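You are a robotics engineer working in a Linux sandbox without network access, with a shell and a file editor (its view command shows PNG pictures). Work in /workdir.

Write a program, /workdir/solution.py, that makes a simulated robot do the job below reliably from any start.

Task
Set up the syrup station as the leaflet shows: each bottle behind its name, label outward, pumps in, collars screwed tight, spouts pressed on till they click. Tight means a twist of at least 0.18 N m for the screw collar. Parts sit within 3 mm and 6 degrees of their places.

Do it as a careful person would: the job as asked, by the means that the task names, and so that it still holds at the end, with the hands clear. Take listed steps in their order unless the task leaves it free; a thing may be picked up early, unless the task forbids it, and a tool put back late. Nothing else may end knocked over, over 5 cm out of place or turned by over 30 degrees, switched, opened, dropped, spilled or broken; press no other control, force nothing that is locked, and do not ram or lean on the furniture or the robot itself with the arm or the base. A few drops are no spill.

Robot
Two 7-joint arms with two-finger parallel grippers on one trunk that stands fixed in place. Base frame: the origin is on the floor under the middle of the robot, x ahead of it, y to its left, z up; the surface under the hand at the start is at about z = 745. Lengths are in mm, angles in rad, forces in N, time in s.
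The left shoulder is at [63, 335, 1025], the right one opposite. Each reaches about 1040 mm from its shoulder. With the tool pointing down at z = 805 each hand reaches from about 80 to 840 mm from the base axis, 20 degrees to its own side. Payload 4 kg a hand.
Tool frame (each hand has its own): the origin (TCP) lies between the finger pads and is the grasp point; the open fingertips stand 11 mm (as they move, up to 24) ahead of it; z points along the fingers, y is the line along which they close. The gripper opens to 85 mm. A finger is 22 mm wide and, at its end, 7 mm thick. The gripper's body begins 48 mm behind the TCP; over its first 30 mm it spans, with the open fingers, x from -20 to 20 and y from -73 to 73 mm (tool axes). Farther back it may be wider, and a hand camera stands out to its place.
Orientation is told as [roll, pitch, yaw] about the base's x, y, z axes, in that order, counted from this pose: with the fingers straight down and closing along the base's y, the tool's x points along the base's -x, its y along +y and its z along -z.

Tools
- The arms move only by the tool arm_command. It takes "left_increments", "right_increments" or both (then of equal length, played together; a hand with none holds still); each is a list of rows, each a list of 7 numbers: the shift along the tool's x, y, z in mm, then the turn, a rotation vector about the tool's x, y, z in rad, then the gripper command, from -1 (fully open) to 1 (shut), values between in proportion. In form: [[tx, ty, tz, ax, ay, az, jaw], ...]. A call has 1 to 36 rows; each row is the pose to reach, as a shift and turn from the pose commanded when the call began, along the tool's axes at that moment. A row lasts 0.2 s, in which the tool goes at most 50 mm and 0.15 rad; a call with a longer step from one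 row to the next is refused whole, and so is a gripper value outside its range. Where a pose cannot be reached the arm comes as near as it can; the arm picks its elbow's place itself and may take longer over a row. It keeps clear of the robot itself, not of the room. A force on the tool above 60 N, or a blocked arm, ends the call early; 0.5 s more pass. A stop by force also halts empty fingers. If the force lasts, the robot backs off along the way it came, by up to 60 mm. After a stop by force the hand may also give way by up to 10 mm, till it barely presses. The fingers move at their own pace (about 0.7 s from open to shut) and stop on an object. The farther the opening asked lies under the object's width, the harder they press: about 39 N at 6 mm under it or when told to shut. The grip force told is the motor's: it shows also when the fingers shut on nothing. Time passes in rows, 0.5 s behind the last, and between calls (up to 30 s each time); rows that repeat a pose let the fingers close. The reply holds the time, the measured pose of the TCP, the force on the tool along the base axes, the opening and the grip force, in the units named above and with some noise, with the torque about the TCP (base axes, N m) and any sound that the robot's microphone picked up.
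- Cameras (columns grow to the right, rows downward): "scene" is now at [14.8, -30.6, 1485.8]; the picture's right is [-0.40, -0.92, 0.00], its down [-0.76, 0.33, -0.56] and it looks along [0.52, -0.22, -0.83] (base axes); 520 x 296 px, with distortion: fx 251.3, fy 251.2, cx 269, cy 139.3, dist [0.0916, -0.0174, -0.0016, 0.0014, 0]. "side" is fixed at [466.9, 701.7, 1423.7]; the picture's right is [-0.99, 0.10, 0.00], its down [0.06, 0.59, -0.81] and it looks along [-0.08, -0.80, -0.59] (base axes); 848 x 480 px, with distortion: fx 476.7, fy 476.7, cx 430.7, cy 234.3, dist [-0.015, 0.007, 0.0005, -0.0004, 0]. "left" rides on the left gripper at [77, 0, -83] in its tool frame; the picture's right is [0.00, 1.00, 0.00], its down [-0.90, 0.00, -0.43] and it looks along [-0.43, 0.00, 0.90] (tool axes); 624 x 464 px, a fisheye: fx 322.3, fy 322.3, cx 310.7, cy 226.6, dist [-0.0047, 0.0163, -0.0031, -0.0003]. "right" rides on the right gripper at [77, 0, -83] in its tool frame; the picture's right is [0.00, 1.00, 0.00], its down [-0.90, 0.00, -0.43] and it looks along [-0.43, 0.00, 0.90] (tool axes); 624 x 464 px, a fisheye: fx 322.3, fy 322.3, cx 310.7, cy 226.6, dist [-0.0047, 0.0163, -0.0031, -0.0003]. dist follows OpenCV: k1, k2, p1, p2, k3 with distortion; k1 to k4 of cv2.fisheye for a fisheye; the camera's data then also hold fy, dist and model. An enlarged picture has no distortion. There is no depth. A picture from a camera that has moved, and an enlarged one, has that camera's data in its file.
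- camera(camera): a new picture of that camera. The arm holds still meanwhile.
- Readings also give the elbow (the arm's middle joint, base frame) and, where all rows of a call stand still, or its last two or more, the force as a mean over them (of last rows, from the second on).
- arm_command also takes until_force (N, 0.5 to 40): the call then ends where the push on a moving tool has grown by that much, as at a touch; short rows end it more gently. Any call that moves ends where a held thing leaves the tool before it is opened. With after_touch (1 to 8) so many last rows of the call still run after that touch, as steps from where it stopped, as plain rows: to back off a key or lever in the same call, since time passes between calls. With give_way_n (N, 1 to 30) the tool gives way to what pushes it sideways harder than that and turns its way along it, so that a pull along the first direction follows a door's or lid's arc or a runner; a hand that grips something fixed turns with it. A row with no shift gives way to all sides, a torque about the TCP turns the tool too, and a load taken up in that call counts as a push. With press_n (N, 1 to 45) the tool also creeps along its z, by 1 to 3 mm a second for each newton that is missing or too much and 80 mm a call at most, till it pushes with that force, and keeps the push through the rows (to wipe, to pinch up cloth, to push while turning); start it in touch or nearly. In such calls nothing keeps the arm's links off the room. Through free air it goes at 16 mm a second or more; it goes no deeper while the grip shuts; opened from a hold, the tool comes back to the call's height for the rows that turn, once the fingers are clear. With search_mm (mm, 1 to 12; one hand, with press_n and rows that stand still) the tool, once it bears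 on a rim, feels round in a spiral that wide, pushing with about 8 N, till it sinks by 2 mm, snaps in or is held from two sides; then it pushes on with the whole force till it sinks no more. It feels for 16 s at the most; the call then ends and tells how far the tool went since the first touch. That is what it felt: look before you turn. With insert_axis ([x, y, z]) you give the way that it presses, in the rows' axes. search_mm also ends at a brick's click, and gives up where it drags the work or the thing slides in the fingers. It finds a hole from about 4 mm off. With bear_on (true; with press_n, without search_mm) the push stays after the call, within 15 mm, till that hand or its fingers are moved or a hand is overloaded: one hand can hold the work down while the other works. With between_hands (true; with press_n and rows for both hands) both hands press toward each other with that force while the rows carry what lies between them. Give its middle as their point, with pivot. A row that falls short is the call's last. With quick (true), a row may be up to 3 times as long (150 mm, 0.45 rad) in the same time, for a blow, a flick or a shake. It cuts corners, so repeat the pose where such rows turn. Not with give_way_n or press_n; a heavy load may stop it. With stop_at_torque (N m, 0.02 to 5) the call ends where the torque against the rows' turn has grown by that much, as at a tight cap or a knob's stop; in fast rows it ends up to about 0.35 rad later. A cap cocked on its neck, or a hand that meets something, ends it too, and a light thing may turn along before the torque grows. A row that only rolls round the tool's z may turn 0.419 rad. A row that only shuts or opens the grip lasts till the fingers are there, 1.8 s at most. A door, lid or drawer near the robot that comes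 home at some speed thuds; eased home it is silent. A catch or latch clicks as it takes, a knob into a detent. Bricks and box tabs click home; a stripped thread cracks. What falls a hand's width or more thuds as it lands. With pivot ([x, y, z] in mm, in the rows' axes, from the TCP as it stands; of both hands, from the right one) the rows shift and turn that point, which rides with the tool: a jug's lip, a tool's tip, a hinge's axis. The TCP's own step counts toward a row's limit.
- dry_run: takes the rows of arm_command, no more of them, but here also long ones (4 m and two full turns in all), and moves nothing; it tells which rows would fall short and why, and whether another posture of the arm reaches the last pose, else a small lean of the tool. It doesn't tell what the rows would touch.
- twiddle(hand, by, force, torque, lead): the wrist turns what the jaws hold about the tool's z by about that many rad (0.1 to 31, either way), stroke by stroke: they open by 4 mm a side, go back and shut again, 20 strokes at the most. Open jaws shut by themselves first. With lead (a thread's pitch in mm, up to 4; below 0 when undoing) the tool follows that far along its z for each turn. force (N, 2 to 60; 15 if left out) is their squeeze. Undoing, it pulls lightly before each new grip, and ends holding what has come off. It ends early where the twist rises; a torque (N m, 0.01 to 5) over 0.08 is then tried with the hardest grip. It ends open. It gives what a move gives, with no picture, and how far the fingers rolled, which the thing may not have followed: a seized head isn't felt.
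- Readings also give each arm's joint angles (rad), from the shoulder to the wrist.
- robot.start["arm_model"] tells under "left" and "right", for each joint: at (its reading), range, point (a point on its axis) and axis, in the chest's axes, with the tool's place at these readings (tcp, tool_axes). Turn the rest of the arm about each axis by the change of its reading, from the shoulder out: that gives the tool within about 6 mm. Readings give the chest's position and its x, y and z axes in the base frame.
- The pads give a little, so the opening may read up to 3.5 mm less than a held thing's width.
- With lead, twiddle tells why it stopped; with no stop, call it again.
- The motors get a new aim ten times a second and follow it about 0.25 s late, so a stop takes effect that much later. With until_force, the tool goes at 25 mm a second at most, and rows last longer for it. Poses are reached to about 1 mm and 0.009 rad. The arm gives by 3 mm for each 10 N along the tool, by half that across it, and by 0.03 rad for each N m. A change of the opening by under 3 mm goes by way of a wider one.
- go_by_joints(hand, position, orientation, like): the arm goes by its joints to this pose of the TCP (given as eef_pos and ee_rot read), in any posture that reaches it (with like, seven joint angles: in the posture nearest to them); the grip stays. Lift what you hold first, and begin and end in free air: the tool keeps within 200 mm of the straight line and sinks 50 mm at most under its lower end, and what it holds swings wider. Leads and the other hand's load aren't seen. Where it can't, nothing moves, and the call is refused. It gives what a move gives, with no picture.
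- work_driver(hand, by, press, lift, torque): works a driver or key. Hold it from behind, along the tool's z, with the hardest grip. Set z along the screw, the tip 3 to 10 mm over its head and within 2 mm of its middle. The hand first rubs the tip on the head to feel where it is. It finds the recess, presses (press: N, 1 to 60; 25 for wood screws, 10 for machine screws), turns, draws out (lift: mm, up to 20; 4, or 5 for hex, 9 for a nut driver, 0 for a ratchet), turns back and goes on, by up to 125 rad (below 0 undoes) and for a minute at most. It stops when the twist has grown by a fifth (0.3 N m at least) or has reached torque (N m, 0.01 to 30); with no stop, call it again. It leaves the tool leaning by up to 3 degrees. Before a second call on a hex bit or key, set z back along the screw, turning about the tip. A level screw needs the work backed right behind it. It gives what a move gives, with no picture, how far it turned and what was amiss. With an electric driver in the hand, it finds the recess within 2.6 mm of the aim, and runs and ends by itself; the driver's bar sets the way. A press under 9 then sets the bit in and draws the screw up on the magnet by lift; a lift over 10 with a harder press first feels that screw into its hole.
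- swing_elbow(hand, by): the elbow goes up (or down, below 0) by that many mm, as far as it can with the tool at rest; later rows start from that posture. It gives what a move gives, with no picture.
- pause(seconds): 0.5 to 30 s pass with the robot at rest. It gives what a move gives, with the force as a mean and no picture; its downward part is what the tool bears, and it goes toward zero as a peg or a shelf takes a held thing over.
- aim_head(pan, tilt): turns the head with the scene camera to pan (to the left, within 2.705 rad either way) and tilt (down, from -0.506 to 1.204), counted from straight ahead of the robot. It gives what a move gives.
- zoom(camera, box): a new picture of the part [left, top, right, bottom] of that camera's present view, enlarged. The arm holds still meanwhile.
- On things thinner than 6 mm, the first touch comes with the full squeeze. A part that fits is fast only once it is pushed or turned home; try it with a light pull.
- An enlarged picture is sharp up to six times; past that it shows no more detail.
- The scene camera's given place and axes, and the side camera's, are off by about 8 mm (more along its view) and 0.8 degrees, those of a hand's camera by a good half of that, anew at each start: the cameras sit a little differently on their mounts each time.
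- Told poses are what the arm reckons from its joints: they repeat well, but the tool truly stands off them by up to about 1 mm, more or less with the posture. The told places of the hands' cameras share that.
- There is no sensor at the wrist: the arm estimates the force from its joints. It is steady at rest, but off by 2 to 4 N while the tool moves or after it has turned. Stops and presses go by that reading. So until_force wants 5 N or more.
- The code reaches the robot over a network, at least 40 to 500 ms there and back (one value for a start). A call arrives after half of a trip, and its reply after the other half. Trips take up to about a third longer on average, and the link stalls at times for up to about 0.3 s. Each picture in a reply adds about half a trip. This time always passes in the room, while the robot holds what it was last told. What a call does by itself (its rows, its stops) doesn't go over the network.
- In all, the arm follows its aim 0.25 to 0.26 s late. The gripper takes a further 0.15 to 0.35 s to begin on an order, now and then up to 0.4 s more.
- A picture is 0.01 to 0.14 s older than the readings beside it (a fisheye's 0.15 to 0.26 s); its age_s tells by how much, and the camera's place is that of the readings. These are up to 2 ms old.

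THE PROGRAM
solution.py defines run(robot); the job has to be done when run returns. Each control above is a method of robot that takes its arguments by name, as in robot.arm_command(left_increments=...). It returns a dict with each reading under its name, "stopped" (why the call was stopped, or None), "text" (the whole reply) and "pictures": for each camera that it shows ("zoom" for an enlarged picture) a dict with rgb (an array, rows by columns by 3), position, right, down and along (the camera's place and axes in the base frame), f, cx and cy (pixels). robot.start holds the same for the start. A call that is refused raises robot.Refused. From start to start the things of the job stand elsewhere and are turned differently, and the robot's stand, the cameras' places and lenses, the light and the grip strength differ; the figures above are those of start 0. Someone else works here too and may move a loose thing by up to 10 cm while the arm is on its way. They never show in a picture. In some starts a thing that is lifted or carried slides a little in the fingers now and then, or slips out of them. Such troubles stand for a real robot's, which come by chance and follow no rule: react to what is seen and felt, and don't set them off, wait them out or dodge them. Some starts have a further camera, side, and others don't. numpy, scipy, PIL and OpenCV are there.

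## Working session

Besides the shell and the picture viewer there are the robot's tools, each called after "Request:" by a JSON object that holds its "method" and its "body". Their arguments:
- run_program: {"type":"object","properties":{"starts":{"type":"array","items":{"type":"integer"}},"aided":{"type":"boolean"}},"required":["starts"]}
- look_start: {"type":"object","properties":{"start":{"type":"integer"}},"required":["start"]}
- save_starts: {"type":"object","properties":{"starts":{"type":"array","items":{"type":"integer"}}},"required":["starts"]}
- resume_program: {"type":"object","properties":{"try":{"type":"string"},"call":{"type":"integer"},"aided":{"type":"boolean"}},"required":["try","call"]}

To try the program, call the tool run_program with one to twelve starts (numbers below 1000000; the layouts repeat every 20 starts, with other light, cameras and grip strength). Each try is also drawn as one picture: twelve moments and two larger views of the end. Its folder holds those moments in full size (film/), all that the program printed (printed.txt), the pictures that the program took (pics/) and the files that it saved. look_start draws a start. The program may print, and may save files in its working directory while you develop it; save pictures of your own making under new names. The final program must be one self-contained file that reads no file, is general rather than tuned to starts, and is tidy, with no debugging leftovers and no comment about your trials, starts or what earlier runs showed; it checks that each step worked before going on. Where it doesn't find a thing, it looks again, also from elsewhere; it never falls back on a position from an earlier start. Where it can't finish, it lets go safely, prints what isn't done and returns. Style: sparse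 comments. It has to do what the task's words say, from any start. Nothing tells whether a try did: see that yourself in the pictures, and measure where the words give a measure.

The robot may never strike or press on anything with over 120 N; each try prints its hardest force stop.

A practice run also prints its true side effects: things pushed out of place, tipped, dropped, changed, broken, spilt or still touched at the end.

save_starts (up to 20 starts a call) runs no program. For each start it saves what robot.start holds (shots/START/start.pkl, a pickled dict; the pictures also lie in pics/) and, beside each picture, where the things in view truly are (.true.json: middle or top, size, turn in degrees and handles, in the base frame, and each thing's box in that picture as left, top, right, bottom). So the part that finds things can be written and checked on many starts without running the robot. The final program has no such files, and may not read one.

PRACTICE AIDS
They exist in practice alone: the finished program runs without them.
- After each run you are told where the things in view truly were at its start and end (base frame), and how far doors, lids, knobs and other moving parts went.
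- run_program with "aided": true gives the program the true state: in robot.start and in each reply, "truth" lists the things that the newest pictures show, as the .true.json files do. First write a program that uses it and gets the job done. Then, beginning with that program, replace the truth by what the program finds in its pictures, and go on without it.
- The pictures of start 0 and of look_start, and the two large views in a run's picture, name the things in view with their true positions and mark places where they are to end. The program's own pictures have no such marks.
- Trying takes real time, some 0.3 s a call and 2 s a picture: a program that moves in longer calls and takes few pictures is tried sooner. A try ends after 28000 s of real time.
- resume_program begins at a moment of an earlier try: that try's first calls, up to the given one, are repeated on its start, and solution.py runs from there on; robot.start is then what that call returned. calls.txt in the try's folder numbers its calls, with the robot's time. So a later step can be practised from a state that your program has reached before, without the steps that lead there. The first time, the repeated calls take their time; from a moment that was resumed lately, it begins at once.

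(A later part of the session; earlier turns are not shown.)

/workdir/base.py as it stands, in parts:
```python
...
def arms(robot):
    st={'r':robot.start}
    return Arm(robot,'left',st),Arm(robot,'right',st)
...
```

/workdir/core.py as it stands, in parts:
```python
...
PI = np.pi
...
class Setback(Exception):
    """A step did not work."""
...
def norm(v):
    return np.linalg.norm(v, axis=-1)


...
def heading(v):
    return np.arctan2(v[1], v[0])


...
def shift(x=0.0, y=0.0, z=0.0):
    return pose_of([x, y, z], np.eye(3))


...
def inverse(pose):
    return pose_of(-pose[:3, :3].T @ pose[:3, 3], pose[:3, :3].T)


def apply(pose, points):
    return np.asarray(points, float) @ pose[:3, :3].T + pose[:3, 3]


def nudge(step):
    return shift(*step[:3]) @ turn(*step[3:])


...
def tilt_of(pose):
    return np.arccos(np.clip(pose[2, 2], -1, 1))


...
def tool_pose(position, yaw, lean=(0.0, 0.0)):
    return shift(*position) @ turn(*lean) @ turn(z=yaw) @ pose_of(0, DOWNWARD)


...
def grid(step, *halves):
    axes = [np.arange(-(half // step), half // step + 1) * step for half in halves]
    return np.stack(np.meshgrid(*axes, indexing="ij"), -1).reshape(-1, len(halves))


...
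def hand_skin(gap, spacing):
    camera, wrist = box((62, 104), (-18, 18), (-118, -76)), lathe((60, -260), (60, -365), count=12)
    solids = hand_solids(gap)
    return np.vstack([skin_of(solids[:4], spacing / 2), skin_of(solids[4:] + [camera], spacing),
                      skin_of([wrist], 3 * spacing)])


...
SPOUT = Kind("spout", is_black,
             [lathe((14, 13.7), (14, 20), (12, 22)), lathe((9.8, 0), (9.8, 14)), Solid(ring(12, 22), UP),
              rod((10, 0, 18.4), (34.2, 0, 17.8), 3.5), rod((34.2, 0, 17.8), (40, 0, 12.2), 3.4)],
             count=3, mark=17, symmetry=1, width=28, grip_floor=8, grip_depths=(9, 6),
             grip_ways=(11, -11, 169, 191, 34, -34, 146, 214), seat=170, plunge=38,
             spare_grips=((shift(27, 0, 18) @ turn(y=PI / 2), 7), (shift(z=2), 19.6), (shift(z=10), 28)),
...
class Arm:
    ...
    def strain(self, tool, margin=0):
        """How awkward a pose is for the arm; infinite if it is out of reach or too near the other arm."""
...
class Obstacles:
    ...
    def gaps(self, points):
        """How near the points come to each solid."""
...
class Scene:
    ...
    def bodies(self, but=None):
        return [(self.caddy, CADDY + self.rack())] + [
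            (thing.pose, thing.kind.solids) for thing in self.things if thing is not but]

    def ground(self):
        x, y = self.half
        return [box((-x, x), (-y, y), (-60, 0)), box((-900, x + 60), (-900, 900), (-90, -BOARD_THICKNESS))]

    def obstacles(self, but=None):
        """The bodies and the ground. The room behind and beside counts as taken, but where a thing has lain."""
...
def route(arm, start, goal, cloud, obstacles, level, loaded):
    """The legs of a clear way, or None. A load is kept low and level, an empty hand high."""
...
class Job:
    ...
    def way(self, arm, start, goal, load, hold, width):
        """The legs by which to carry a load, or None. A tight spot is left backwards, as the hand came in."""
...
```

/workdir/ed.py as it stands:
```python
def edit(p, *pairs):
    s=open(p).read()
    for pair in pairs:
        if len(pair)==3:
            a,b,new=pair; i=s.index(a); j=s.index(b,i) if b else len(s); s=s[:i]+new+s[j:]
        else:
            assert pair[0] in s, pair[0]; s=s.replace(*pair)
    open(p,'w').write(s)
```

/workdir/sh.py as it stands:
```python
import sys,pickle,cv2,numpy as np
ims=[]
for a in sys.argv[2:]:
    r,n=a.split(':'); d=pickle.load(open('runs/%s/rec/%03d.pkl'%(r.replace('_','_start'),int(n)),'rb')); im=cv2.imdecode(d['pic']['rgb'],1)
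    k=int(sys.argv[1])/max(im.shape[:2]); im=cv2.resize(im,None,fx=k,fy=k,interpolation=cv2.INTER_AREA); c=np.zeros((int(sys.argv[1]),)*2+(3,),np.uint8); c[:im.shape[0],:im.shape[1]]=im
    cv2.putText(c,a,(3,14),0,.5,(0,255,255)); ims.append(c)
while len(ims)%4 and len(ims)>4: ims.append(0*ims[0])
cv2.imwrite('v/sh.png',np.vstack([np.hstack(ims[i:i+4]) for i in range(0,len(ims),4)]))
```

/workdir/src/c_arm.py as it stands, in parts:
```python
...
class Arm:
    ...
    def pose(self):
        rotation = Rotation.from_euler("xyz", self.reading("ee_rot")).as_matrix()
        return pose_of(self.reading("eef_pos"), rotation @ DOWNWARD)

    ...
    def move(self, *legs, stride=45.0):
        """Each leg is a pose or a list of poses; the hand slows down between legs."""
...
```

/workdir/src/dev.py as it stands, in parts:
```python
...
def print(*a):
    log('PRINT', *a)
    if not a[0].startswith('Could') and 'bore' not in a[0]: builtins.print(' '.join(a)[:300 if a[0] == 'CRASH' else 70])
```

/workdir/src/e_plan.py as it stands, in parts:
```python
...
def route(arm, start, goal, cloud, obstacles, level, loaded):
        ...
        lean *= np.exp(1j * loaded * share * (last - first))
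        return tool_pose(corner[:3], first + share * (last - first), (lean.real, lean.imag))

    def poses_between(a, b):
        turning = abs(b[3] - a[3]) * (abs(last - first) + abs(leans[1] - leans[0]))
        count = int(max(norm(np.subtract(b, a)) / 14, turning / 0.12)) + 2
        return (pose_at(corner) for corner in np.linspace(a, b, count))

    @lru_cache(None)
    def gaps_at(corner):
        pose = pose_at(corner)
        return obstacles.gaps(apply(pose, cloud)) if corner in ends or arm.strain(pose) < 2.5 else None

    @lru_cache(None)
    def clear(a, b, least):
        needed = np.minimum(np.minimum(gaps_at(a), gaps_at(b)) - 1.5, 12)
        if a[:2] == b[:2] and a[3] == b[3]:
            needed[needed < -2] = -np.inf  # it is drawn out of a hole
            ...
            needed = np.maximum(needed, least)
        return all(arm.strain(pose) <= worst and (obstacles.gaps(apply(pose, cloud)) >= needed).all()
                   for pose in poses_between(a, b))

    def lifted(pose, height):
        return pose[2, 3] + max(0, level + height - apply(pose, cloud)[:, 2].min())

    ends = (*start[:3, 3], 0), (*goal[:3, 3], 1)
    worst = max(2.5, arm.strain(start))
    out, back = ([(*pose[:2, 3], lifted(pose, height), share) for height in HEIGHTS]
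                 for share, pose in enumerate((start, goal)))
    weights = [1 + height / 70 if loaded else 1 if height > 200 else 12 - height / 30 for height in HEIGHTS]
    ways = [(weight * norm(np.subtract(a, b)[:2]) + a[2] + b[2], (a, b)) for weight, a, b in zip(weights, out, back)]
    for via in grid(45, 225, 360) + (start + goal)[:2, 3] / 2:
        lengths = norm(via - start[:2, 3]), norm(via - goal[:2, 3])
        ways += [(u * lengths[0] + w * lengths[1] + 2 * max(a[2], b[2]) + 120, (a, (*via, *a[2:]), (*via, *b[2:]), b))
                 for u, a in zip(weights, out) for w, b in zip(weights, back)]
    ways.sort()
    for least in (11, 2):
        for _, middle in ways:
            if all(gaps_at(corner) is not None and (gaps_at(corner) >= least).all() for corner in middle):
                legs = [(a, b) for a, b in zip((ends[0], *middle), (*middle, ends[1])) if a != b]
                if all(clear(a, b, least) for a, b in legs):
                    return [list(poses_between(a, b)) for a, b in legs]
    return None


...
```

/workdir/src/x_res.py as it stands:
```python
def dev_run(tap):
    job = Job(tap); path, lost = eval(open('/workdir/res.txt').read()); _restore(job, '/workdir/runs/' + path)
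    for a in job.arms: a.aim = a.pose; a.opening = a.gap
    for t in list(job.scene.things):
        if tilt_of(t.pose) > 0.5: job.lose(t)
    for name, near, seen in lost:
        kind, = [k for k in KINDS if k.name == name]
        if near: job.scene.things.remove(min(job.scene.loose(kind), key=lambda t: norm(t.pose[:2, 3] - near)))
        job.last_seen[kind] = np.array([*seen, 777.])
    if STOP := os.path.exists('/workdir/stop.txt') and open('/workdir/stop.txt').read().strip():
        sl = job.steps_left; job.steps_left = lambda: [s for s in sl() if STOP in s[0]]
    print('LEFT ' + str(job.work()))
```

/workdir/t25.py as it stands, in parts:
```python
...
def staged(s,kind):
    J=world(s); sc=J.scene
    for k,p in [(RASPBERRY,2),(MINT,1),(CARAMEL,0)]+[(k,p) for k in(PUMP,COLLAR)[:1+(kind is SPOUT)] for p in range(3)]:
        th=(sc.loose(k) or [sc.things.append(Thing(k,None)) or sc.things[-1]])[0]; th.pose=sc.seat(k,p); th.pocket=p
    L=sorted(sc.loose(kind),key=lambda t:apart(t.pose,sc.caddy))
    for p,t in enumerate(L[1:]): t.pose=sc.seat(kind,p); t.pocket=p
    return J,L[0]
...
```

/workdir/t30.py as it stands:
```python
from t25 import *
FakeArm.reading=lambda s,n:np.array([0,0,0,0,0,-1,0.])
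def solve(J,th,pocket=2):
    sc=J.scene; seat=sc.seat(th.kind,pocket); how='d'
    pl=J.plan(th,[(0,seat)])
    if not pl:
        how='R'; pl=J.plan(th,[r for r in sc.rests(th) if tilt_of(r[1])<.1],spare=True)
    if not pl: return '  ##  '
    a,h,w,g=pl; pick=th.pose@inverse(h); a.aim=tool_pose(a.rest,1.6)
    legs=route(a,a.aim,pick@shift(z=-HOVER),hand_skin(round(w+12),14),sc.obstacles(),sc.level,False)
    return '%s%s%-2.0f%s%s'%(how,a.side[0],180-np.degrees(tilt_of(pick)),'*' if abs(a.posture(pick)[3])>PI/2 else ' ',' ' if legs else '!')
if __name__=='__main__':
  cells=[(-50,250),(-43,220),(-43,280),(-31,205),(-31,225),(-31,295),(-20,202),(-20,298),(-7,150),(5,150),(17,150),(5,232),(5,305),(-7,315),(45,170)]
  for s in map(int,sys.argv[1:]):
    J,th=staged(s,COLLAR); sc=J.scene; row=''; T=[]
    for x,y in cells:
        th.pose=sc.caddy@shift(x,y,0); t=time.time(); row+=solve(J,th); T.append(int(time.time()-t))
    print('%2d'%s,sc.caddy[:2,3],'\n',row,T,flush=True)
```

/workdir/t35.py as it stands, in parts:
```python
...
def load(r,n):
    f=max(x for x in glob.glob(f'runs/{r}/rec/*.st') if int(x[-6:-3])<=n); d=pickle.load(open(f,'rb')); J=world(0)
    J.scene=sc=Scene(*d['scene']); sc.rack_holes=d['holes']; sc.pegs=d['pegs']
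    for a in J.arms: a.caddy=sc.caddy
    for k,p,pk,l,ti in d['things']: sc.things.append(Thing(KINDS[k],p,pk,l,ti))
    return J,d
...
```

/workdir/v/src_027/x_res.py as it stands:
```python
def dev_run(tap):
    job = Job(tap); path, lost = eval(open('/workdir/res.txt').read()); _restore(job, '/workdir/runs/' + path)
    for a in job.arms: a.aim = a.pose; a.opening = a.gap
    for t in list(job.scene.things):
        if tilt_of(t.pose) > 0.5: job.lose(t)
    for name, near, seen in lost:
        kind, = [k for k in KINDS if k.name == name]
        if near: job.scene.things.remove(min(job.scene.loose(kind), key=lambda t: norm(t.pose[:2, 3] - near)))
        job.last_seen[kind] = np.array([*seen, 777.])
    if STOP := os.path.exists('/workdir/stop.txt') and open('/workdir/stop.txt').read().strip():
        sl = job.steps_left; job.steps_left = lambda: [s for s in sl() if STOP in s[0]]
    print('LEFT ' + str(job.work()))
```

```bash
cd /workdir && awk '/hunt \(\(spou/{f=1} f' runs/030_start138/log.txt | grep -v "t942 plan\|no clear way" | cut -c1-170 | head -75; ./cq 030_start138 416 446 60; cat src/d_scene.py
```

```text
#356-356 t791 hunt ((spou))  cpu 0.0
#356-356 t791 plan (spou[ 465. -145.  757.] ((0 [575.3 105.3 927. ]/0))) -> (l [ 0.   0.  31.5]/180 28 [  0. -80. 170.]/0) cpu 0.3
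     near#362 spou 0.89 moved [-4.6 -0.5  0. ] err [ 0.3 -0.7  0. ] yaw 0.3 tilt 0
#356-364 t809 take (spou[ 460. -146.  757.] l [ 0.   0.  31.5]/180 28)  cpu 0.6
     held#366 spou 0.81 [-1.8 -0.1 32.4] d [-1.5 -0.2  0.6] [ 1.7 -0.7 -1.5] err [-0.1 -0.8 -0.7] yaw 0.8 tilt 2
     held#368 spou 0.78 [-1.9  0.1 32.4] d [-0.1  0.2  0. ] [0.1 0.2 0.1] err [-0.8 -0.2 -0.3] yaw 1.2 tilt 2
#364-368 t816 carry ([575.3 105.3 965. ]/0)  cpu 0.9
     near#369 pump 0.71 moved [-1.4  0.1  0. ] err [-0.3  0.2  0. ] yaw -0.0 tilt 0
#368-373 t826 insert ([575.3 105.3 927. ]/0 0)  cpu 0.2
     near#374 spou 0.86 moved [ 0.1 -0.3  0. ] err [ 0.1 -0.   0. ] yaw 0.8 tilt 0
#356-374 t826 install (((spou 0) (spou 1) (spou 2)))  cpu 2.5
#374-374 t826 hunt ((spou))  cpu 0.0
#374-374 t826 plan (spou[ 450. -197.  757.] ((0 [575.4  25.3 927. ]/0))) -> (l [ 0.   0.  31.5]/180 28 [  0.   0. 170.]/0) cpu 0.1
     near#379 spou 0.81 moved [-4.6 -0.2  0. ] err [-0.5  0.6  0. ] yaw -0.4 tilt 0
#374-383 t846 take (spou[ 445. -197.  757.] l [ 0.   0.  31.5]/180 28) SETBACK the fingers did not close on the spout
#374-383 t846 install (((spou 1) (spou 2))) SETBACK the fingers did not close on the spout
PRINT Could not fit the spout of the mint bottle: the fingers did not close on the spout.
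     near#393 spou 0.00 moved [-3. -3.  0.] err [ -2.8 -82.1   0.5] yaw 0.4 tilt 0
     near#393 spou 0.42 moved [-0.2  4.2  0. ] err [   7.1 -168.1    0.5] yaw 63.6 tilt 0
     fallen#393 spou 0.85 [ 427.  -126.6  767. ]/75 err [1.6 1.4 1.4] yaw 32.9 tilt 72
     found#393 spou [ 427.  -126.6  767.6]/75 err [1.6 1.4 2. ] yaw 32.9 tilt 72
#383-393 t878 hunt ((spou))  cpu 28.9
#393-393 t878 plan (spou[ 427. -127.  768.] ((0 [574.9  25.7 927.5]/0)))  cpu 0.2
#393-393 t878 plan (spou[ 427. -127.  768.] ((0 [574.1 -54.3 927.5]/0)))  cpu 0.2
#393-393 t878 plan (spou[ 461. -279.  758.] ((0 [574.9  25.7 927.5]/0))) -> (r [ 0.   0.  31.5]/180 28 [  0.   0. 170.]/0) cpu 0.2
     near#398 spou 0.85 moved [-0.6 -1.6  0. ] err [0.8 0.3 0.5] yaw -0.9 tilt 0
#393-400 t919 take (spou[ 460. -281.  758.] r [ 0.   0.  31.5]/180 28)  cpu 0.6
     held#402 spou 0.80 [-1.  -0.1 31.7] d [-1.3  0.9  0.1] [2.  0.1 0.7] err [0.1 0.3 0.5] yaw -1.6 tilt 2
     held#404 spou 0.81 [-0.7  0.  31.7] d [ 0.2  0.1 -0. ] [ 0.1 -0.   0.1] err [-0.1  0.4 -0.4] yaw -1.7 tilt 2
     held#406 spou 0.76 [-0.9 -0.2 31.9] d [-0.2 -0.2  0.2] [-0.1 -0.2 -0. ] err [-0.5 -0.3  0.6] yaw -1.4 tilt 2
     held#408 spou 0.78 [-0.7 -0.1 31.9] d [ 0.2  0.1 -0. ] [-0.  0. -0.] err [ 0.5 -0.1  0.6] yaw -1.4 tilt 2
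#400-408 t932 carry ([574.9  25.7 965.5]/0)  cpu 1.8
     near#409 pump 0.74 moved [-1.7 -1.2  0. ] err [-0.4  0.3  0.5] yaw 0.0 tilt 0
#408-413 t942 insert ([574.9  25.7 927.5]/0 1)  cpu 0.1
     near#414 spou 0.92 moved [-0.1  0.1  0. ] err [0.7 0.5 0.5] yaw -0.9 tilt 0
#383-414 t942 install (((spou 1) (spou 2)))  cpu 32.5
#414-414 t942 hunt ((spou))  cpu 0.0
     near#421 spou 0.72 moved [-3.5  1.3  0. ] err [0.5 0.6 1.5] yaw 33.6 tilt 72
#414-423 t1003 take (spou[ 426. -127.  767.] l [ 8.7  0.  24.5]/120 28)  cpu 0.7
     held#425 spou 0.78 [ 6.5  0.4 31.5] d [-2.3  1.5 -0. ] [4.  3.7 1.6] err [-1.1 -1.2 -1.9] yaw 52.4 tilt 77
     held#427 spou 0.77 [ 6.9  0.4 31.8] d [ 0.5 -0.1  0.4] [ 0.2 -0.3  0.2] err [-0.7 -1.1 -2.2] yaw 52.1 tilt 77
     held#429 spou 0.80 [ 6.7  0.6 31.5] d [-0.2  0.2 -0.3] [ 0.2 -0.1  0.5] err [-0.5 -1.1 -1.7] yaw 51.7 tilt 77
     held#432 spou 0.81 [ 6.4 -0.2 33.7] d [-0.3 -0.8  2.2] [24.5 -6.6 14.1] err [-8.5 -4.2 -0.8] yaw -25.8 tilt 14
     held#434 spou 0.81 [ 6.2  0.1 32.8] d [-0.2  0.3 -0.9] [-0.8 -0.1 -0.1] err [-8.  -3.6 -0.3] yaw -25.1 tilt 14
     held#436 spou 0.80 [ 5.8  0.5 33. ] d [-0.4  0.4  0.2] [ 0.5  0.  -0. ] err [-5.5 -7.  -1.2] yaw -26.8 tilt 19
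     held#438 spou 0.84 [ 5.6  0.2 33.1] d [-0.2 -0.3  0.1] [ 4.8 -0.3  3.1] err [-7.1 -8.1 -1.7] yaw -32.6 tilt 19
     held#440 spou 0.84 [ 5.8  0.3 33. ] d [ 0.2  0.  -0.2] [-0.2 -0.1  0.1] err [-6.6 -8.8 -1.6] yaw -32.1 tilt 19
     held#442 spou 0.81 [ 6.   0.1 32.9] d [ 0.2 -0.2 -0.1] [0.2 0.1 0. ] err [-6.3 -8.5 -1.1] yaw -32.2 tilt 19
#423-442 t1031 carry ([457.9 308.5 782.5]/15)  cpu 3.9
#423-445 t1038 put_down ([457.9 308.5 762.5]/15)  cpu 3.9
#414-445 t1038 relay (spou[457. 309. 760.] [574.1 -54.3 927.5]/0) -> True cpu 98.7
#414-445 t1038 install (((spou 2)))  cpu 98.9
PRINT Not done: fit the spout of the raspberry bottle; check the spouts.
END t 1038.5 calls 445 cpu 170.037053598 MB 333
416 a l [394, -138, 993] ln16@11 sp609 m 0.3 1.3 -1.7 q3-7 -2.0 1.2 -0.6 1.3 -1.1 g40 
417 s l [394, -139, 994] ln16@11 sp610 m 0.3 1.3 -1.7 q3-7 -2.7 1.2 0.0 1.2 -1.5 g40 
418 g l [394, -139, 994] ln16@11 sp611 m 0.3 1.3 -1.7 q3-7 0.0 1.2 0.3 1.3 -1.7 g40 
419 a l [393, -138, 865] ln16@12 sp565 m 0.3 0.9 -1.8 q3-7 0.0 1.4 0.3 0.9 -1.8 g40 
422 a l [412, -134, 791] ln16@10 sp555 m 0.4 0.8 -1.9 q3-7 0.1 1.5 0.3 0.8 -1.8 g40 
423 a l [410, -134, 795] ln16@8 sp552 m 0.4 0.8 -1.9 q3-7 0.1 1.5 0.3 0.8 -1.8 g27 
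424 a l [412, -133, 819] ln16@11 sp560 m 0.4 0.8 -1.8 q3-7 0.1 1.4 0.3 0.8 -1.8 g27 
426 a l [412, -133, 820] ln16@11 sp560 m 0.4 0.8 -1.8 q3-7 0.1 1.4 0.3 0.8 -1.8 g27 
428 a l [440, 141, 820] ln16@11 sp372 m 0.6 0.4 -1.7 q3-7 0.1 2.1 0.4 0.3 -1.5 g27 
430 a l [440, 141, 812] ln50@-125 sp514 m -0.7 1.3 -0.4 q3-7 -0.6 1.6 -0.2 1.1 -0.7 g27 
431 s l [440, 141, 812] ln50@-125 sp514 m -0.7 1.3 -0.4 q3-7 -0.2 1.6 -0.5 1.2 -0.5 g27 
433 a l [440, 141, 813] ln50@-125 sp514 m -0.7 1.3 -0.4 q3-7 -0.2 1.6 -0.5 1.2 -0.5 g27 
435 a l [456, 330, 810] ln48@-91 sp456 m -0.8 1.1 -0.2 q3-7 -0.1 1.8 -0.7 1.1 -0.3 g27 
437 a l [457, 330, 809] ln48@-91 sp457 m -0.8 1.1 -0.2 q3-7 -0.1 1.8 -0.7 1.1 -0.3 g27 
439 a l [454, 330, 811] ln49@-85 sp435 m -0.9 1.1 -0.1 q3-7 -0.2 1.9 -0.8 1.0 -0.2 g27 
441 a l [454, 330, 808] ln49@-85 sp435 m -0.9 1.1 -0.1 q3-7 -0.2 1.9 -0.8 1.0 -0.2 g27 
443 a l [454, 330, 785] ln49@-85 sp437 m -0.9 1.0 -0.1 q3-7 -0.2 1.9 -0.8 1.0 -0.2 g27 
444 a l [454, 330, 786] ln49@-85 sp437 m -0.9 1.0 -0.1 q3-7 -0.2 1.9 -0.8 1.0 -0.2 g39 
445 a l [448, 391, 836] ln49@-85 sp466 m -0.7 1.2 -0.2 q3-7 -0.1 1.8 -0.7 1.2 -0.2 g39 


class Obstacles:
    FAR = 20.0

    def __init__(self, bodies):
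        solids = [(pose, solid) for pose, solids in bodies for solid in solids if solid.faces is None]
        self.solids = [(inverse(pose), solid) for pose, solid in solids]
        corners = [apply(pose, solid.corners) for pose, solid in solids]
        self.low = np.reshape([c.min(0) for c in corners], (-1, 3)) - self.FAR
        self.high = np.reshape([c.max(0) for c in corners], (-1, 3)) + self.FAR

    def gaps(self, points):
        """How near the points come to each solid."""
        gaps = np.full(len(self.solids), self.FAR)
        columns = np.ascontiguousarray(points.T)
        for i in np.flatnonzero(((self.low < columns.max(1)) & (self.high > columns.min(1))).all(1)):
            near = ((columns > self.low[i, :, None]) & (columns < self.high[i, :, None])).all(0)
            if near.any():
                back, solid = self.solids[i]
                gaps[i] = min(self.FAR, solid.distance(apply(back, points[near])).min())
        return gaps


class Scene:
    """What is known of the workplace."""

    def __init__(self, board, size, caddy):
        self.board, self.half, self.caddy = board, size / 2, caddy
        self.things, self.rack_holes, self.pegs = [], [], []
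        self.rearmost = (0, 0)

    @property
    def level(self):
        return self.caddy[2, 3]

    def rebase(self, caddy):
        change = caddy @ inverse(self.caddy)
        self.board, self.caddy = change @ self.board, caddy
        for thing in self.things:
            thing.pose = change @ thing.pose

    def loose(self, kind):
        return [thing for thing in self.things if thing.kind is kind and thing.pocket is None]

    def fitted(self, kinds, pocket):
        return next((thing for thing in self.things if thing.kind in kinds and thing.pocket == pocket), None)

    def missing(self, kind):
        return kind.count - sum(thing.kind is kind for thing in self.things)

    def seat(self, kind, pocket):
        return self.caddy @ shift(0, POCKETS[pocket], kind.seat)

    def free(self, pocket, thing):
        seat = self.seat(thing.kind, pocket)
        return all(apart(other.pose, seat) > 10 for other in self.things if other.pocket is None and other is not thing)

    def rack(self):
        if not self.rack_holes:
            return []
        x, y = np.array(self.rack_holes).T
        doubt = max(0, RACK_SPAN - np.ptp(y))
        across, ends = np.median(x) + [-21, 21], (y.min() - 32 - doubt, y.max() + 32 + doubt)
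        return [box(across, ends, (RACK_HEIGHT - 10, RACK_HEIGHT)),
                box(across, (ends[0], y.min() - 20), (0, RACK_HEIGHT)),
                box(across, (y.max() + 20, ends[1]), (0, RACK_HEIGHT))]

    def bodies(self, but=None):
        return [(self.caddy, CADDY + self.rack())] + [
            (thing.pose, thing.kind.solids) for thing in self.things if thing is not but]

    def ground(self):
        x, y = self.half
        return [box((-x, x), (-y, y), (-60, 0)), box((-900, x + 60), (-900, 900), (-90, -BOARD_THICKNESS))]

    def obstacles(self, but=None):
        """The bodies and the ground. The room behind and beside counts as taken, but where a thing has lain."""
        (x, y), (rear, bay) = self.half, self.rearmost
        room = self.ground() + [box((-900, 900), (side * (y + 280), side * 1200), (-100, 900)) for side in (-1, 1)]
        for front, sides in ((-x, (-900, bay - 90)), (min(-x, rear - 50), (bay - 90, bay + 90)), (-x, (bay + 90, 900))):
            room.append(Solid([(front - back, side, z) for side in sides
                               for back, z in ((10, -12), (130, 265), (500, 265), (500, -12))]))
        return Obstacles(self.bodies(but) + [(self.board, room)])

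    def rests(self, thing):
        """The poses in which a thing can be set down in the open, each with a cost."""
        kind, others = thing.kind, [other for other in self.things if other is not thing]
        taken = [apply(self.caddy, np.vstack([skin_of(CADDY + self.rack(), 20), *self.pegs]))]
        taken = np.vstack(taken + [apply(other.pose, other.kind.skin) for other in others])
        places = apply(self.board, level_grid(20, *self.half - 60))
        room = norm((places[:, :, None] - taken)[..., :2]).min(-1)
        found = [(0, self.caddy @ shift(*hole, RACK_HEIGHT)) for hole in self.rack_holes if kind is PUMP]
        found = [(cost, pose) for cost, pose in found if all(apart(pose, other.pose) > 20 for other in others)]
        for place, lean, yaw in itertools.product(peaks_of(room, places, 5, 45)[:5], kind.rests, range(0, 360, 30)):
            pose = turn(z=np.radians(yaw)) @ turn(*np.radians(lean))
            skin = apply(pose, kind.skin)
            pose = shift(*place - np.r_[skin[:, :2].mean(0), skin[:, 2].min() - 3]) @ pose
            if norm((apply(pose, kind.skin[::5])[:, None] - taken)[..., :2]).min() > 25:
                found.append((6 * tilt_of(pose), pose))
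        return found

    def screened(self, views, but=None):
        return [view.behind(self.bodies(but)) for view in views]

    def update(self, views, kinds, needed):
        """Forgets loose things that are gone and finds missing ones that stand upright."""
        for thing in list(self.things):
            share = colour_share(thing.kind, thing.pose, self.screened(views, thing))
            if thing.pocket is None and share is not None and share < 0.15 and tilt_of(thing.pose) < 0.2:
                self.things.remove(thing)
        for kind in kinds:
            if self.missing(kind):
                self.find_upright(kind, self.screened(views), needed)

    def find_upright(self, kind, views, needed):
        height = RACK_HEIGHT if kind is PUMP else 0
        points, fits = apply(self.board, level_grid(3, *self.half + 6) + (height + kind.mark) * UP), []
        for place in spots(kind, views, points, 3)[:kind.count + 3]:
            near = [view for view in views if view.scale(place) > 0.65]
            score, pose = fit_upright(kind, place - kind.mark * UP, near)
            if score > needed and (colour_share(kind, pose, near) or 0) > 0.5:
                fits.append((score, pose))
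        for _, pose in sorted(fits, key=lambda fit: -fit[0]):
            if self.add(kind, pose):
                place = apply(inverse(self.caddy), pose[:3, 3])
                if kind is PUMP:
                    self.rack_holes.append(place[:2])
                elif kind is SPOUT:
                    self.pegs.append(place)

    def find_seated(self, kind, views):
        """Finds a thing that has dropped onto a seat. One with a front stays loose, to be fitted anew."""
        for pocket in range(3):
            if not self.fitted(BOTTLES if kind in BOTTLES else [kind], pocket):
                seat, screened = self.seat(kind, pocket), self.screened(views)
                score, pose = fit_near(kind, seat, screened, 3)
                if score > 0.65 and apart(pose, seat) < 5 and (colour_share(kind, pose, views) or 0) > 0.6:
                    if (thing := self.add(kind, pose)) and not kind.symmetry:
                        thing.pocket = pocket

    def find_fallen(self, kind, views, centre):
        bodies, views = Obstacles(self.bodies()), self.screened(views)
        places = [place for place in lumps(kind, views, np.r_[centre[:2], self.level])
                  if bodies.gaps(place[None]).min() > 2 and sum(view.sees(place[None])[0] for view in views) > 1
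                  and apply(inverse(self.board), place)[0] < self.half[0] + 45]
        bearers = Obstacles(self.bodies() + [(self.board, self.ground())])
        tries, needed = (8, 0.8) if kind is PUMP else (3, 0.68)  # any two straight edges look like a pump
        for place in places[:tries]:
            score, pose = fit_fallen(kind, place, views)
            if needed - 0.15 < score < needed:
                score, pose = fit_fallen(kind, apply(pose, kind.mark * UP), views)
            if kind is COLLAR and tilt_of(pose) < 0.35 and abs(pose[2, 3] - self.level) < 8:
                pose = shift(*pose[:2, 3], self.level)
            skin = apply(pose, kind.skin)
            height = skin[:, 2].min() - self.level
            borne = bearers.gaps(skin).min() > -7 and bearers.gaps(skin[kind.skin[:, 2] > -60]).min() < 5
            if score >= needed and borne and self.add(kind, shift(z=-height * (-7 < height < 4)) @ pose):
                return

    def add(self, kind, pose):
        if not self.missing(kind) or any(apart(pose, t.pose) < 15 for t in self.things if t.kind is kind):
            return None
        self.things.append(Thing(kind, pose))
        self.rearmost = min(self.rearmost, tuple(apply(inverse(self.board), self.things[-1].mark)[:2]))
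        return self.things[-1]
```

```bash
cd /workdir && ./cl 030_start138 376 386; ls runs/030_start138/rec | sed -n '/^37[5-9]\|^38\|^39[0-3]/p' | paste -sd' '; python - <<'E'
import pickle,glob
for n in (378,379,385,386,387,388,389,390,391,393):
    try: d=pickle.load(open(f'/workdir/runs/030_start138/rec/{n}.pkl','rb'))
    except: continue
    print(n,[(t['centre'],t['yaw'],t['tilt']) for t in d['truth'] if 'spout' in t['name']])
E
python sh.py 420 030_138:378 030_138:379 030_138:393
```

```text
376 l t 832.5  p [449.8 -196.7 868.6] y2.665 F [0.1 1.4 0.1] Tz 0.01 gap 39.1 0.0 q [-0.068 0.836 0.056 1.319] q7 -0.482
377 l t 834.5  p [449.8 -196.8 868.6] y2.665 F [-0.8 1.6 0.0] Tz 0.0 gap 40.1 0.0 q [-0.068 0.836 0.056 1.319] q7 -0.482
380 l t 840.8 {U12} p [444.4 -197.3 788.4] y2.665 F [0.4 -0.6 0.5] Tz 0.09 gap 40.1 0.1 q [-0.065 0.941 0.058 1.14] q7 -0.492
381 l t 842.5  p [444.4 -197.3 788.5] y2.665 F [0.0 -0.9 0.5] Tz 0.09 gap 0.0 22.2 q [-0.065 0.941 0.058 1.14] q7 -0.492
382 l t 844.2  p [444.4 -197.3 788.6] y2.665 F [0.1 -0.4 0.2] Tz 0.09 gap 40.1 0.2 q [-0.065 0.941 0.058 1.14] q7 -0.492
383 l t 846.3  p [444.7 -197.4 868.9] y2.665 F [0.0 -0.4 -1.6] Tz -0.08 gap 40.1 0.2 q [-0.066 0.852 0.054 1.311] q7 -0.487
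384 l t 848.2  p [444.2 -197.4 990.2] y2.665 F [0.1 -0.1 0.1] Tz 0.08 gap 40.1 0.1 q [-0.063 0.548 0.049 1.653] q7 -0.478
385 go_by_joints l t 856.8 {hand: left position: [240.0 445.301402668936 1135.0] orientation: [0.0 0.0 1.6] like: [-0.5458414377582648 -0.24636339347781483 0.0 1.7802256111082366 0.0 1.60773
386 r t 860.0  p [433.3 -191.8 1007.7] y2.738 F [-1.2 -1.8 2.3] Tz -0.02 gap 48.8 0.0 q [-0.344 1.679 0.099 1.206] q7 -0.859
378.pkl 379.pkl 388.pkl 390.pkl 393.pkl
378 [([560.0, 105.0, 938.0], -91.0, 0), ([457.0, -207.0, 768.0], 52.0, 0), ([445.0, -281.0, 768.0], -90.0, 0)]
379 [([560.0, 105.0, 938.0], -91.0, 0), ([457.0, -207.0, 768.0], 52.0, 0), ([445.0, -281.0, 768.0], -90.0, 0)]
388 [([560.0, 105.0, 938.0], -91.0, 0), ([422.0, -146.0, 766.0], -8.0, 72), ([445.0, -281.0, 768.0], -90.0, 0)]
390 [([560.0, 105.0, 938.0], -91.0, 0), ([422.0, -146.0, 766.0], -8.0, 72), ([445.0, -281.0, 768.0], -90.0, 0)]
393 [([560.0, 105.0, 938.0], -91.0, 0), ([422.0, -146.0, 766.0], -8.0, 72), ([445.0, -281.0, 768.0], -90.0, 0)]
```

View /workdir/v/sh.png

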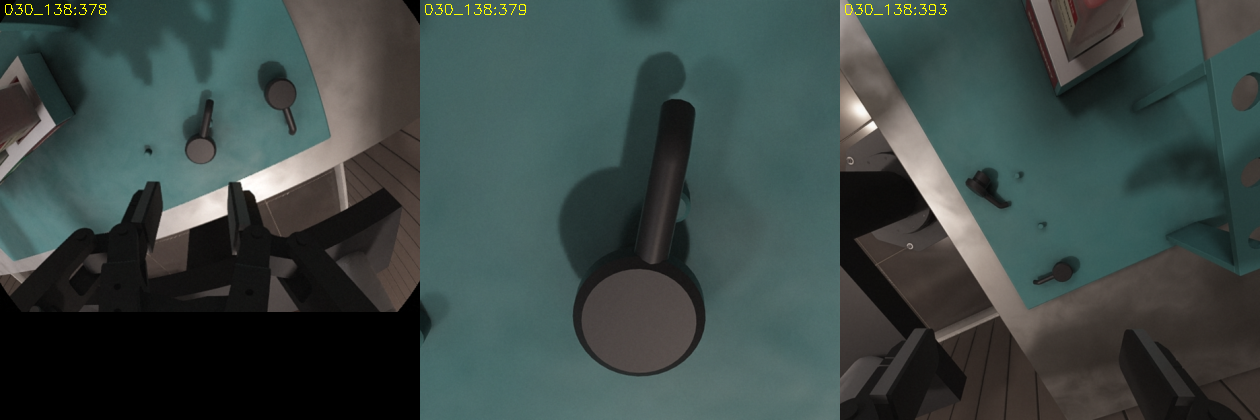

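```bash
cd /workdir && cat t8.py | head -60; cat t36.py; ls runs/030_start138/rec/*.st | tail -3
```

```text
from t2 import *
import json
class FakeArm(Arm):
    def __init__(s,side):
        s.side=side; s.outward=1 if side=='left' else -1; s.shoulder=np.array([63,335.*s.outward,1025]); s.aim=tool_pose([300,390*s.outward,1065],1.6); s.opening=85; s.caddy=None
def world(s):
    T={}
    for f in glob.glob(f'shots/{s}/pics/*.true.json'):
        for t in json.load(open(f))['things']: T[t['name'],tuple(t['centre'])]=t
    T=list(T.values()); c=[t for t in T if 'caddy' in t['name']][0]['centre']
    cad=shift(c[0],c[1],757)@turn(z=PI); J=Job.__new__(Job); J.arms=[FakeArm('left'),FakeArm('right')]; J.arm=J.arms[0]; J.arms[1].other,J.arms[0].other=J.arms; J.arms[0].caddy=J.arms[1].caddy=cad; J.tried_grips=[]
    J.scene=sc=Scene(cad@shift(40),np.array([300.,700]),cad); sc.rack_holes=[(-50,y) for y in(195,250,305)]
    for k in KINDS:
        for t in T:
            if (k.name[:4] in t['name'] if k is not PUMP else t['name']=='syrup pump'): sc.things.append(Thing(k,truepose(t)))
    return J
if __name__=='__main__':
  for s in map(int,sys.argv[1:]):
    J=world(s); sc=J.scene; out=[]
    for k,p in [(RASPBERRY,2),(MINT,1),(CARAMEL,0)]+[(k,p) for k in(PUMP,COLLAR,SPOUT) for p in range(3)]:
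        if not sc.loose(k): continue
        th=min(sc.loose(k),key=lambda t:apart(t.pose,sc.caddy)); t=time.time(); pl=J.plan(th,[(0,sc.seat(k,p))])
        if pl is None: out.append(k.name[:4]+' NONE %.0fs'%(time.time()-t))
        else:
            a,h,w,g=pl; J.arm=a; legs=J.way(a,th.pose@inverse(h),shift(z=k.plunge)@sc.caddy@g,th,h,w)
            out.append('%s %s %.0f° L%d %.0fs'%(k.name[0],a.side[0],180-np.degrees(tilt_of(th.pose@inverse(h))),len(legs),time.time()-t))
        th.pose=sc.seat(k,p); th.pocket=p
    print(s,' | '.join(out))
from t30 import *
import copy
kind={'c':COLLAR,'s':SPOUT}[sys.argv[1]]; rng=np.random.default_rng(int(sys.argv[2])); N=int(sys.argv[3]); n=0; W={}; t0=time.time(); C=Counter()
while n<N and time.time()-t0<500:
    s=int(rng.integers(20))
    if s not in W: W[s]=staged(s,kind)
    J,th=W[s]; sc=J.scene; k=rng.choice(3,p=[.6,.2,.2]); d=rng.uniform(30,100); a=rng.uniform(0,2*PI); x0=45 if kind is COLLAR else 115
    x,y=x0+d*np.cos(a),170+68*k+d*np.sin(a); th.pose=sc.caddy@shift(x,y,0)@turn(z=rng.uniform(0,2*PI)*(kind is SPOUT))
    if Obstacles(sc.bodies(th)).gaps(apply(th.pose,kind.skin)).min()<7 or y>335 or x>175 or any(np.hypot(x-x0,y-170-68*j)<44 for j in range(k+1,3)): continue
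    n+=1; r=solve(J,th); C[r[0]+r[2:5].strip()]+=1
    if '#' in r or '!' in r or 'R' in r: print(s,sc.caddy[:2,3],round(x),round(y),'%.0f'%np.degrees(heading((inverse(sc.caddy)@th.pose)[:3,0])),r)
print(n,dict(C))
runs/030_start138/rec/state_374.st
runs/030_start138/rec/state_414.st
runs/030_start138/rec/state_445.st
```

```bash
cd /workdir && cat > t37.py <<'E'
from t30 import *
rng=np.random.default_rng(int(sys.argv[1])); N=int(sys.argv[2]); n=0; W={}; t0=time.time(); C=Counter()
while n<N and time.time()-t0<250:
    s=int(rng.integers(20))
    if s not in W: W[s]=staged(s,SPOUT)
    J,th=W[s]; sc=J.scene; arm=J.arms[rng.integers(2)]
    p=apply(sc.board,[rng.uniform(-130,150),rng.uniform(-340,340),rng.uniform(15,40)]); a=rng.uniform(0,2*PI); l=rng.uniform(0.3,1.2)
    pick=tool_pose(p,rng.uniform(0,2*PI),l*np.array([np.cos(a),np.sin(a)])); T=pick@shift(z=-80*rng.integers(2))
    real=Obstacles(sc.bodies()+[(sc.board,sc.ground())]); sk=hand_skin(40,14)
    if min(real.gaps(apply(pick@shift(z=-b),sk)).min() for b in (0,20,40,80))<0 or arm.strain(pick)>3: continue
    n+=1; g=sc.obstacles().gaps(apply(T,sk)).min(); t=time.time()
    legs=route(arm,T,tool_pose(arm.rest,1.6),sk,sc.obstacles(),sc.level,False) if not hasattr(J,'way') or 'load=None' not in open('core.py').read() else J.way(arm,T,tool_pose(arm.rest,1.6),40)
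    C[(g<2,legs is not None)]+=1
    if legs is None: print(s,arm.side,apply(inverse(sc.caddy),T[:3,3]).round(),'lean %.0f@%.0f'%(np.degrees(l),np.degrees(heading(T[:3,2]))),'gap %.0f strain %.1f'%(g,arm.strain(T)),'%.1fs'%(time.time()-t))
print(dict(C))
E
python t37.py 0 120 | tail -32
```

```text
1 right [102.  62.  32.] lean 23@-106 gap 2 strain 0.0 0.4s
16 left [153.  13.  34.] lean 28@-173 gap 0 strain 1.3 0.3s
15 right [ -19. -192.   91.] lean 49@142 gap -7 strain 1.2 0.1s
3 left [ -80. -174.   30.] lean 19@163 gap -41 strain 0.1 0.1s
1 right [  1. 239.  36.] lean 42@31 gap 9 strain 2.6 0.3s
8 left [164. 225.  39.] lean 37@177 gap 4 strain 2.2 0.1s
10 left [100. 261.  40.] lean 53@3 gap 3 strain 1.6 0.0s
10 left [ -66. -120.   36.] lean 30@-178 gap -47 strain 0.3 0.1s
{(np.False_, True): 96, (np.True_, True): 16, (np.True_, False): 5, (np.False_, False): 3}
```

```bash
cd /workdir && python - <<'E'
from ed import edit
edit('src/e_plan.py',("""    for least in (11, 2):
""","""    cornered = tuple(np.minimum(2, gaps_at(ends[0]) - 3))  # an empty hand may stay as near to a thing as it is
    for least in (11, 2) if loaded else (11, 2, cornered):
"""),
("""if corner in ends or arm.strain(pose) < 2.5 else None""","""if corner in ends or arm.strain(pose) < worst else None"""),
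("""    worst = max(2.5, arm.strain(start))
""","""    worst = max(2.5, arm.strain(start) + (not loaded))
"""))
E
./mk dev; python t37.py 0 120 | tail -32;  python t37.py 1 300 | tail -32
```

```text
1691 core.py
16 left [153.  13.  34.] lean 28@-173 gap 0 strain 1.3 0.4s
15 right [ -19. -192.   91.] lean 49@142 gap -7 strain 1.2 0.2s
8 left [164. 225.  39.] lean 37@177 gap 4 strain 2.2 0.0s
10 left [100. 261.  40.] lean 53@3 gap 3 strain 1.6 0.0s
{(np.False_, True): 97, (np.True_, True): 19, (np.True_, False): 2, (np.False_, False): 2}
2 right [ 105. -206.  100.] lean 30@161 gap 20 strain inf 0.4s
10 right [  34. -193.  106.] lean 29@70 gap 6 strain 0.0 0.6s
2 right [ -73. -150.   36.] lean 28@128 gap -19 strain 1.2 0.2s
5 right [ -48. -166.   97.] lean 44@117 gap 6 strain 1.0 0.5s
19 left [ -14. -255.   38.] lean 46@6 gap 2 strain 2.1 0.2s
2 right [ 71. -53.  35.] lean 19@-78 gap 1 strain 0.0 0.3s
18 right [151. 171.  40.] lean 57@-15 gap 0 strain 0.7 0.4s
10 left [ 164. -324.   30.] lean 62@91 gap 2 strain 1.6 0.1s
12 left [172. 308.  36.] lean 23@-13 gap 4 strain 0.0 0.1s
9 right [-77.  77.  38.] lean 38@-136 gap -56 strain 0.3 0.5s
14 right [ -87. -110.   39.] lean 25@107 gap -1 strain 0.0 1.2s
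2 right [-30. 255.  37.] lean 47@-14 gap 8 strain 2.5 0.2s
{(np.False_, True): 229, (np.False_, False): 6, (np.True_, True): 59, (np.True_, False): 6}
```

```bash
cd /workdir && python - <<'E'
from ed import edit
edit('src/e_plan.py',("""    cornered = tuple(np.minimum(2, gaps_at(ends[0]) - 3))  # an empty hand may stay as near to a thing as it is
    for least in (11, 2) if loaded else (11, 2, cornered):
""","""    for least in (11, 2):
"""),
("""if corner in ends or arm.strain(pose) < worst else None""","""if corner in ends or arm.strain(pose) < 2.5 else None"""),
("""    worst = max(2.5, arm.strain(start) + (not loaded))
""","""    worst = max(2.5, arm.strain(start))
"""),
("""@lru_cache
def holds(""",'''def retreat(arm, cloud, obstacles, level):
    """Short steps that bring a cornered hand up, upright and into the open."""
    def ease(pose):
        crowding = np.maximum(10 - obstacles.gaps(apply(pose, cloud)), 0).sum()
        return 0.3 * min(pose[2, 3], level + 250) + 30 * tilt_of(pose) - crowding - 5 * min(arm.strain(pose), 4)

    steps, poses = [nudge(step * (8, 8, 8, 0.05, 0.05, 0.05)) for step in grid(1, *[1] * 6) if norm(step) < 1.5], [arm.aim]
    for _ in range(14):
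        poses.append(max(poses[-1] @ steps, key=ease))
    return poses


@lru_cache
def holds('''))
edit('src/f_job.py',("""        if legs is None:
            raise Setback(f"there is no clear way""","""        if legs is None:
            arm.move(retreat(arm, skin, obstacles, level), stride=12)
            raise Setback(f"there is no clear way"""))
s=open('t37.py').read(); i=s.index('    legs=route')
s=s[:i]+'''    arm.aim=T; k=0; worst=[real.gaps(apply(T,sk)).min()]
    while (legs:=route(arm,arm.aim.copy(),tool_pose(arm.rest,1.6),sk,sc.obstacles(),sc.level,False)) is None and k<3:
        P=retreat(arm,sk,sc.obstacles(),sc.level); worst.append(min(real.gaps(apply(q,sk)).min() for q in P)); arm.aim=P[-1]; k+=1
    C[k,legs is not None]+=1
    if k: print(s,arm.side,apply(inverse(sc.caddy),T[:3,3]).round(),'lean %.0f@%.0f'%(np.degrees(l),np.degrees(heading(T[:3,2]))),'gap %.0f strain %.1f'%(g,arm.strain(T)),'%.1fs'%(time.time()-t),k,np.round(worst),(arm.aim-T)[:3,3].round(),'lean %.0f'%(180-np.degrees(tilt_of(arm.aim))))
print(dict(C))
'''
open('t37.py','w').write(s)
E
./mk dev; python t37.py 0 120 | tail -32 &  python t37.py 1 300 | tail -32; wait
```

```text
1703 core.py
1 right [102.  62.  32.] lean 23@-106 gap 2 strain 0.0 0.9s 1 [2. 2.] [-21.  17. 113.] lean 2
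16 left [153.  13.  34.] lean 28@-173 gap 0 strain 1.3 0.7s 1 [0. 0.] [ 16. -10. 106.] lean 2
15 right [ -19. -192.   91.] lean 49@142 gap -7 strain 1.2 0.6s 1 [15.  6.] [ -5. -37. 121.] lean 43
3 left [ -80. -174.   30.] lean 19@163 gap -41 strain 0.1 0.4s 1 [1. 1.] [-39.  10.  89.] lean 1
1 right [  1. 239.  36.] lean 42@31 gap 9 strain 2.6 0.5s 1 [9. 9.] [-27. -28.  97.] lean 9
8 left [164. 225.  39.] lean 37@177 gap 4 strain 2.2 0.3s 1 [4. 4.] [ 13.   5. 100.] lean 2
10 left [100. 261.  40.] lean 53@3 gap 3 strain 1.6 0.3s 1 [3. 3.] [-66.  13.  94.] lean 47
10 left [ -66. -120.   36.] lean 30@-178 gap -47 strain 0.3 0.5s 1 [6. 5.] [-13.  13.  96.] lean 11
{(0, True): 112, (1, True): 8}
2 right [ 105. -206.  100.] lean 30@161 gap 20 strain inf 0.6s 1 [20. 20.] [-14. -13. 104.] lean 5
10 right [  34. -193.  106.] lean 29@70 gap 6 strain 0.0 0.8s 1 [6. 6.] [-23. -25. 109.] lean 12
2 right [ -73. -150.   36.] lean 28@128 gap -19 strain 1.2 0.5s 1 [6. 6.] [  6. -37. 105.] lean 10
11 right [ 84. 204.  39.] lean 47@29 gap 2 strain 2.9 0.4s 1 [2. 2.] [ -8.  -9. 127.] lean 44
19 left [-105. -341.  107.] lean 29@-143 gap -43 strain inf 0.3s 1 [20. 20.] [-24.  30.  84.] lean 3
5 right [ -48. -166.   97.] lean 44@117 gap 6 strain 1.0 0.9s 1 [6. 6.] [  0.   1. 119.] lean 43
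12 left [ 125. -347.   71.] lean 67@-93 gap -73 strain 0.0 0.3s 1 [20. 20.] [-35. -41.  84.] lean 46
19 left [ -14. -255.   38.] lean 46@6 gap 2 strain 2.1 0.4s 1 [2. 2.] [-32.  18. 128.] lean 40
2 right [ 71. -53.  35.] lean 19@-78 gap 1 strain 0.0 0.7s 1 [1. 1.] [-27.  12. 100.] lean 1
18 right [151. 171.  40.] lean 57@-15 gap 0 strain 0.7 0.6s 1 [0. 0.] [-19.  45. 145.] lean 57
11 left [  73. -186.   68.] lean 62@-167 gap -60 strain inf 0.4s 1 [20. 16.] [  7. -18.  96.] lean 31
0 right [ 70. 410.  69.] lean 68@93 gap -141 strain 1.5 0.3s 1 [20. 20.] [-2. 50. 58.] lean 28
14 left [ 147. -384.   94.] lean 47@-94 gap -58 strain 0.0 0.3s 1 [20. 20.] [-11.  22.  83.] lean 12
10 left [ 164. -324.   30.] lean 62@91 gap 2 strain 1.6 0.3s 1 [2. 2.] [-21.  11.  90.] lean 57
12 left [172. 308.  36.] lean 23@-13 gap 4 strain 0.0 0.3s 1 [4. 4.] [-18.   6. 112.] lean 1
18 left [ 118. -384.   82.] lean 58@-41 gap -5 strain 0.0 0.3s 1 [20. 20.] [ -1. -10. 139.] lean 50
14 right [85. 46. 71.] lean 67@-92 gap 0 strain 0.8 0.4s 1 [0. 0.] [-21. -25. 106.] lean 50
9 right [-77.  77.  38.] lean 38@-136 gap -56 strain 0.3 0.6s 1 [3. 3.] [-18.  18. 101.] lean 22
14 right [ -87. -110.   39.] lean 25@107 gap -1 strain 0.0 1.3s 1 [1. 1.] [  4. -13. 108.] lean 2
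2 left [  87. -340.   78.] lean 52@-96 gap -32 strain 0.0 0.3s 1 [20. 20.] [ -4. -19. 142.] lean 43
5 right [109. 338.  38.] lean 59@77 gap -45 strain 0.0 0.3s 1 [1. 1.] [-38.  20. 133.] lean 48
2 right [-30. 255.  37.] lean 47@-14 gap 8 strain 2.5 0.5s 1 [8. 8.] [-56.  19.  91.] lean 49
8 right [ 176. -140.   35.] lean 44@26 gap 3 strain 2.6 0.5s 1 [3. 3.] [ -1. -33. 138.] lean 40
{(0, True): 277, (1, True): 23}
```

```bash
cd /workdir && : > stop.txt; echo "('030_start138/rec/state_445.st',[('spout',None,(457,309))])" > res.txt; ./mk dev src/x_res.py; tail -2 runs/030_start138/calls.txt
```

```text
1703 core.py
444 1036.4 s arm_command
445 1038.5 s arm_command
```

Request:
{"method": "resume_program", "body": {"try": "030_start138", "call": 445, "aided": true}}

```text
start 138: the program ran to its end; ended at 1099 s after 30 calls; force stops 0; side effects: none; picture: runs/031_start138/film.png
truly, at the start (base frame, mm): caramel syrup bottle middle [515.0, 310.0, 822.0], turned -82.0 degrees; syrup pump middle [625.0, -170.0, 845.0], turned -90.0 degrees; mint syrup bottle middle [593.0, 224.0, 822.0], turned -154.0 degrees; syrup pump middle [625.0, -225.0, 845.0], turned -90.0 degrees; raspberry syrup bottle middle [450.0, 198.0, 822.0], turned 111.0 degrees; syrup pump middle [625.0, -280.0, 845.0], turned -90.0 degrees; screw collar middle [530.0, -145.0, 766.0], turned -90.0 degrees; pump spout middle [445.0, -145.0, 768.0], turned -90.0 degrees; screw collar middle [530.0, -213.0, 766.0], turned -90.0 degrees; pump spout middle [457.0, -206.0, 768.0], turned 52.0 degrees; screw collar middle [530.0, -281.0, 766.0], turned -90.0 degrees; pump spout middle [445.0, -281.0, 768.0], turned -90.0 degrees; syrup caddy middle [575.0, 25.0, 775.0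], turned -90.0 degrees; teal parts board middle [535.0, 25.0, 814.0], turned -90.0 degrees; syrup station leaflet middle [824.0, 198.0, 878.0], turned -87.0 degrees
truly, at the end (base frame, mm): caramel syrup bottle middle [575.0, 105.0, 830.0], turned -92.0 degrees; syrup pump middle [575.0, 105.0, 857.0], turned -96.0 degrees; mint syrup bottle middle [575.0, 25.0, 830.0], turned -92.0 degrees; syrup pump middle [576.0, 24.0, 857.0], turned -83.0 degrees; raspberry syrup bottle middle [575.0, -55.0, 830.0], turned -91.0 degrees; syrup pump middle [575.0, -55.0, 857.0], turned -87.0 degrees; screw collar middle [575.0, 105.0, 891.0], turned -117.0 degrees; pump spout middle [560.0, 105.0, 938.0], turned -91.0 degrees; screw collar middle [575.0, 25.0, 891.0], turned -114.0 degrees; pump spout middle [560.0, -55.0, 938.0], turned -90.0 degrees; screw collar middle [575.0, -55.0, 891.0], turned -75.0 degrees; pump spout middle [560.0, 24.0, 938.0], turned -89.0 degrees
LEFT []
```

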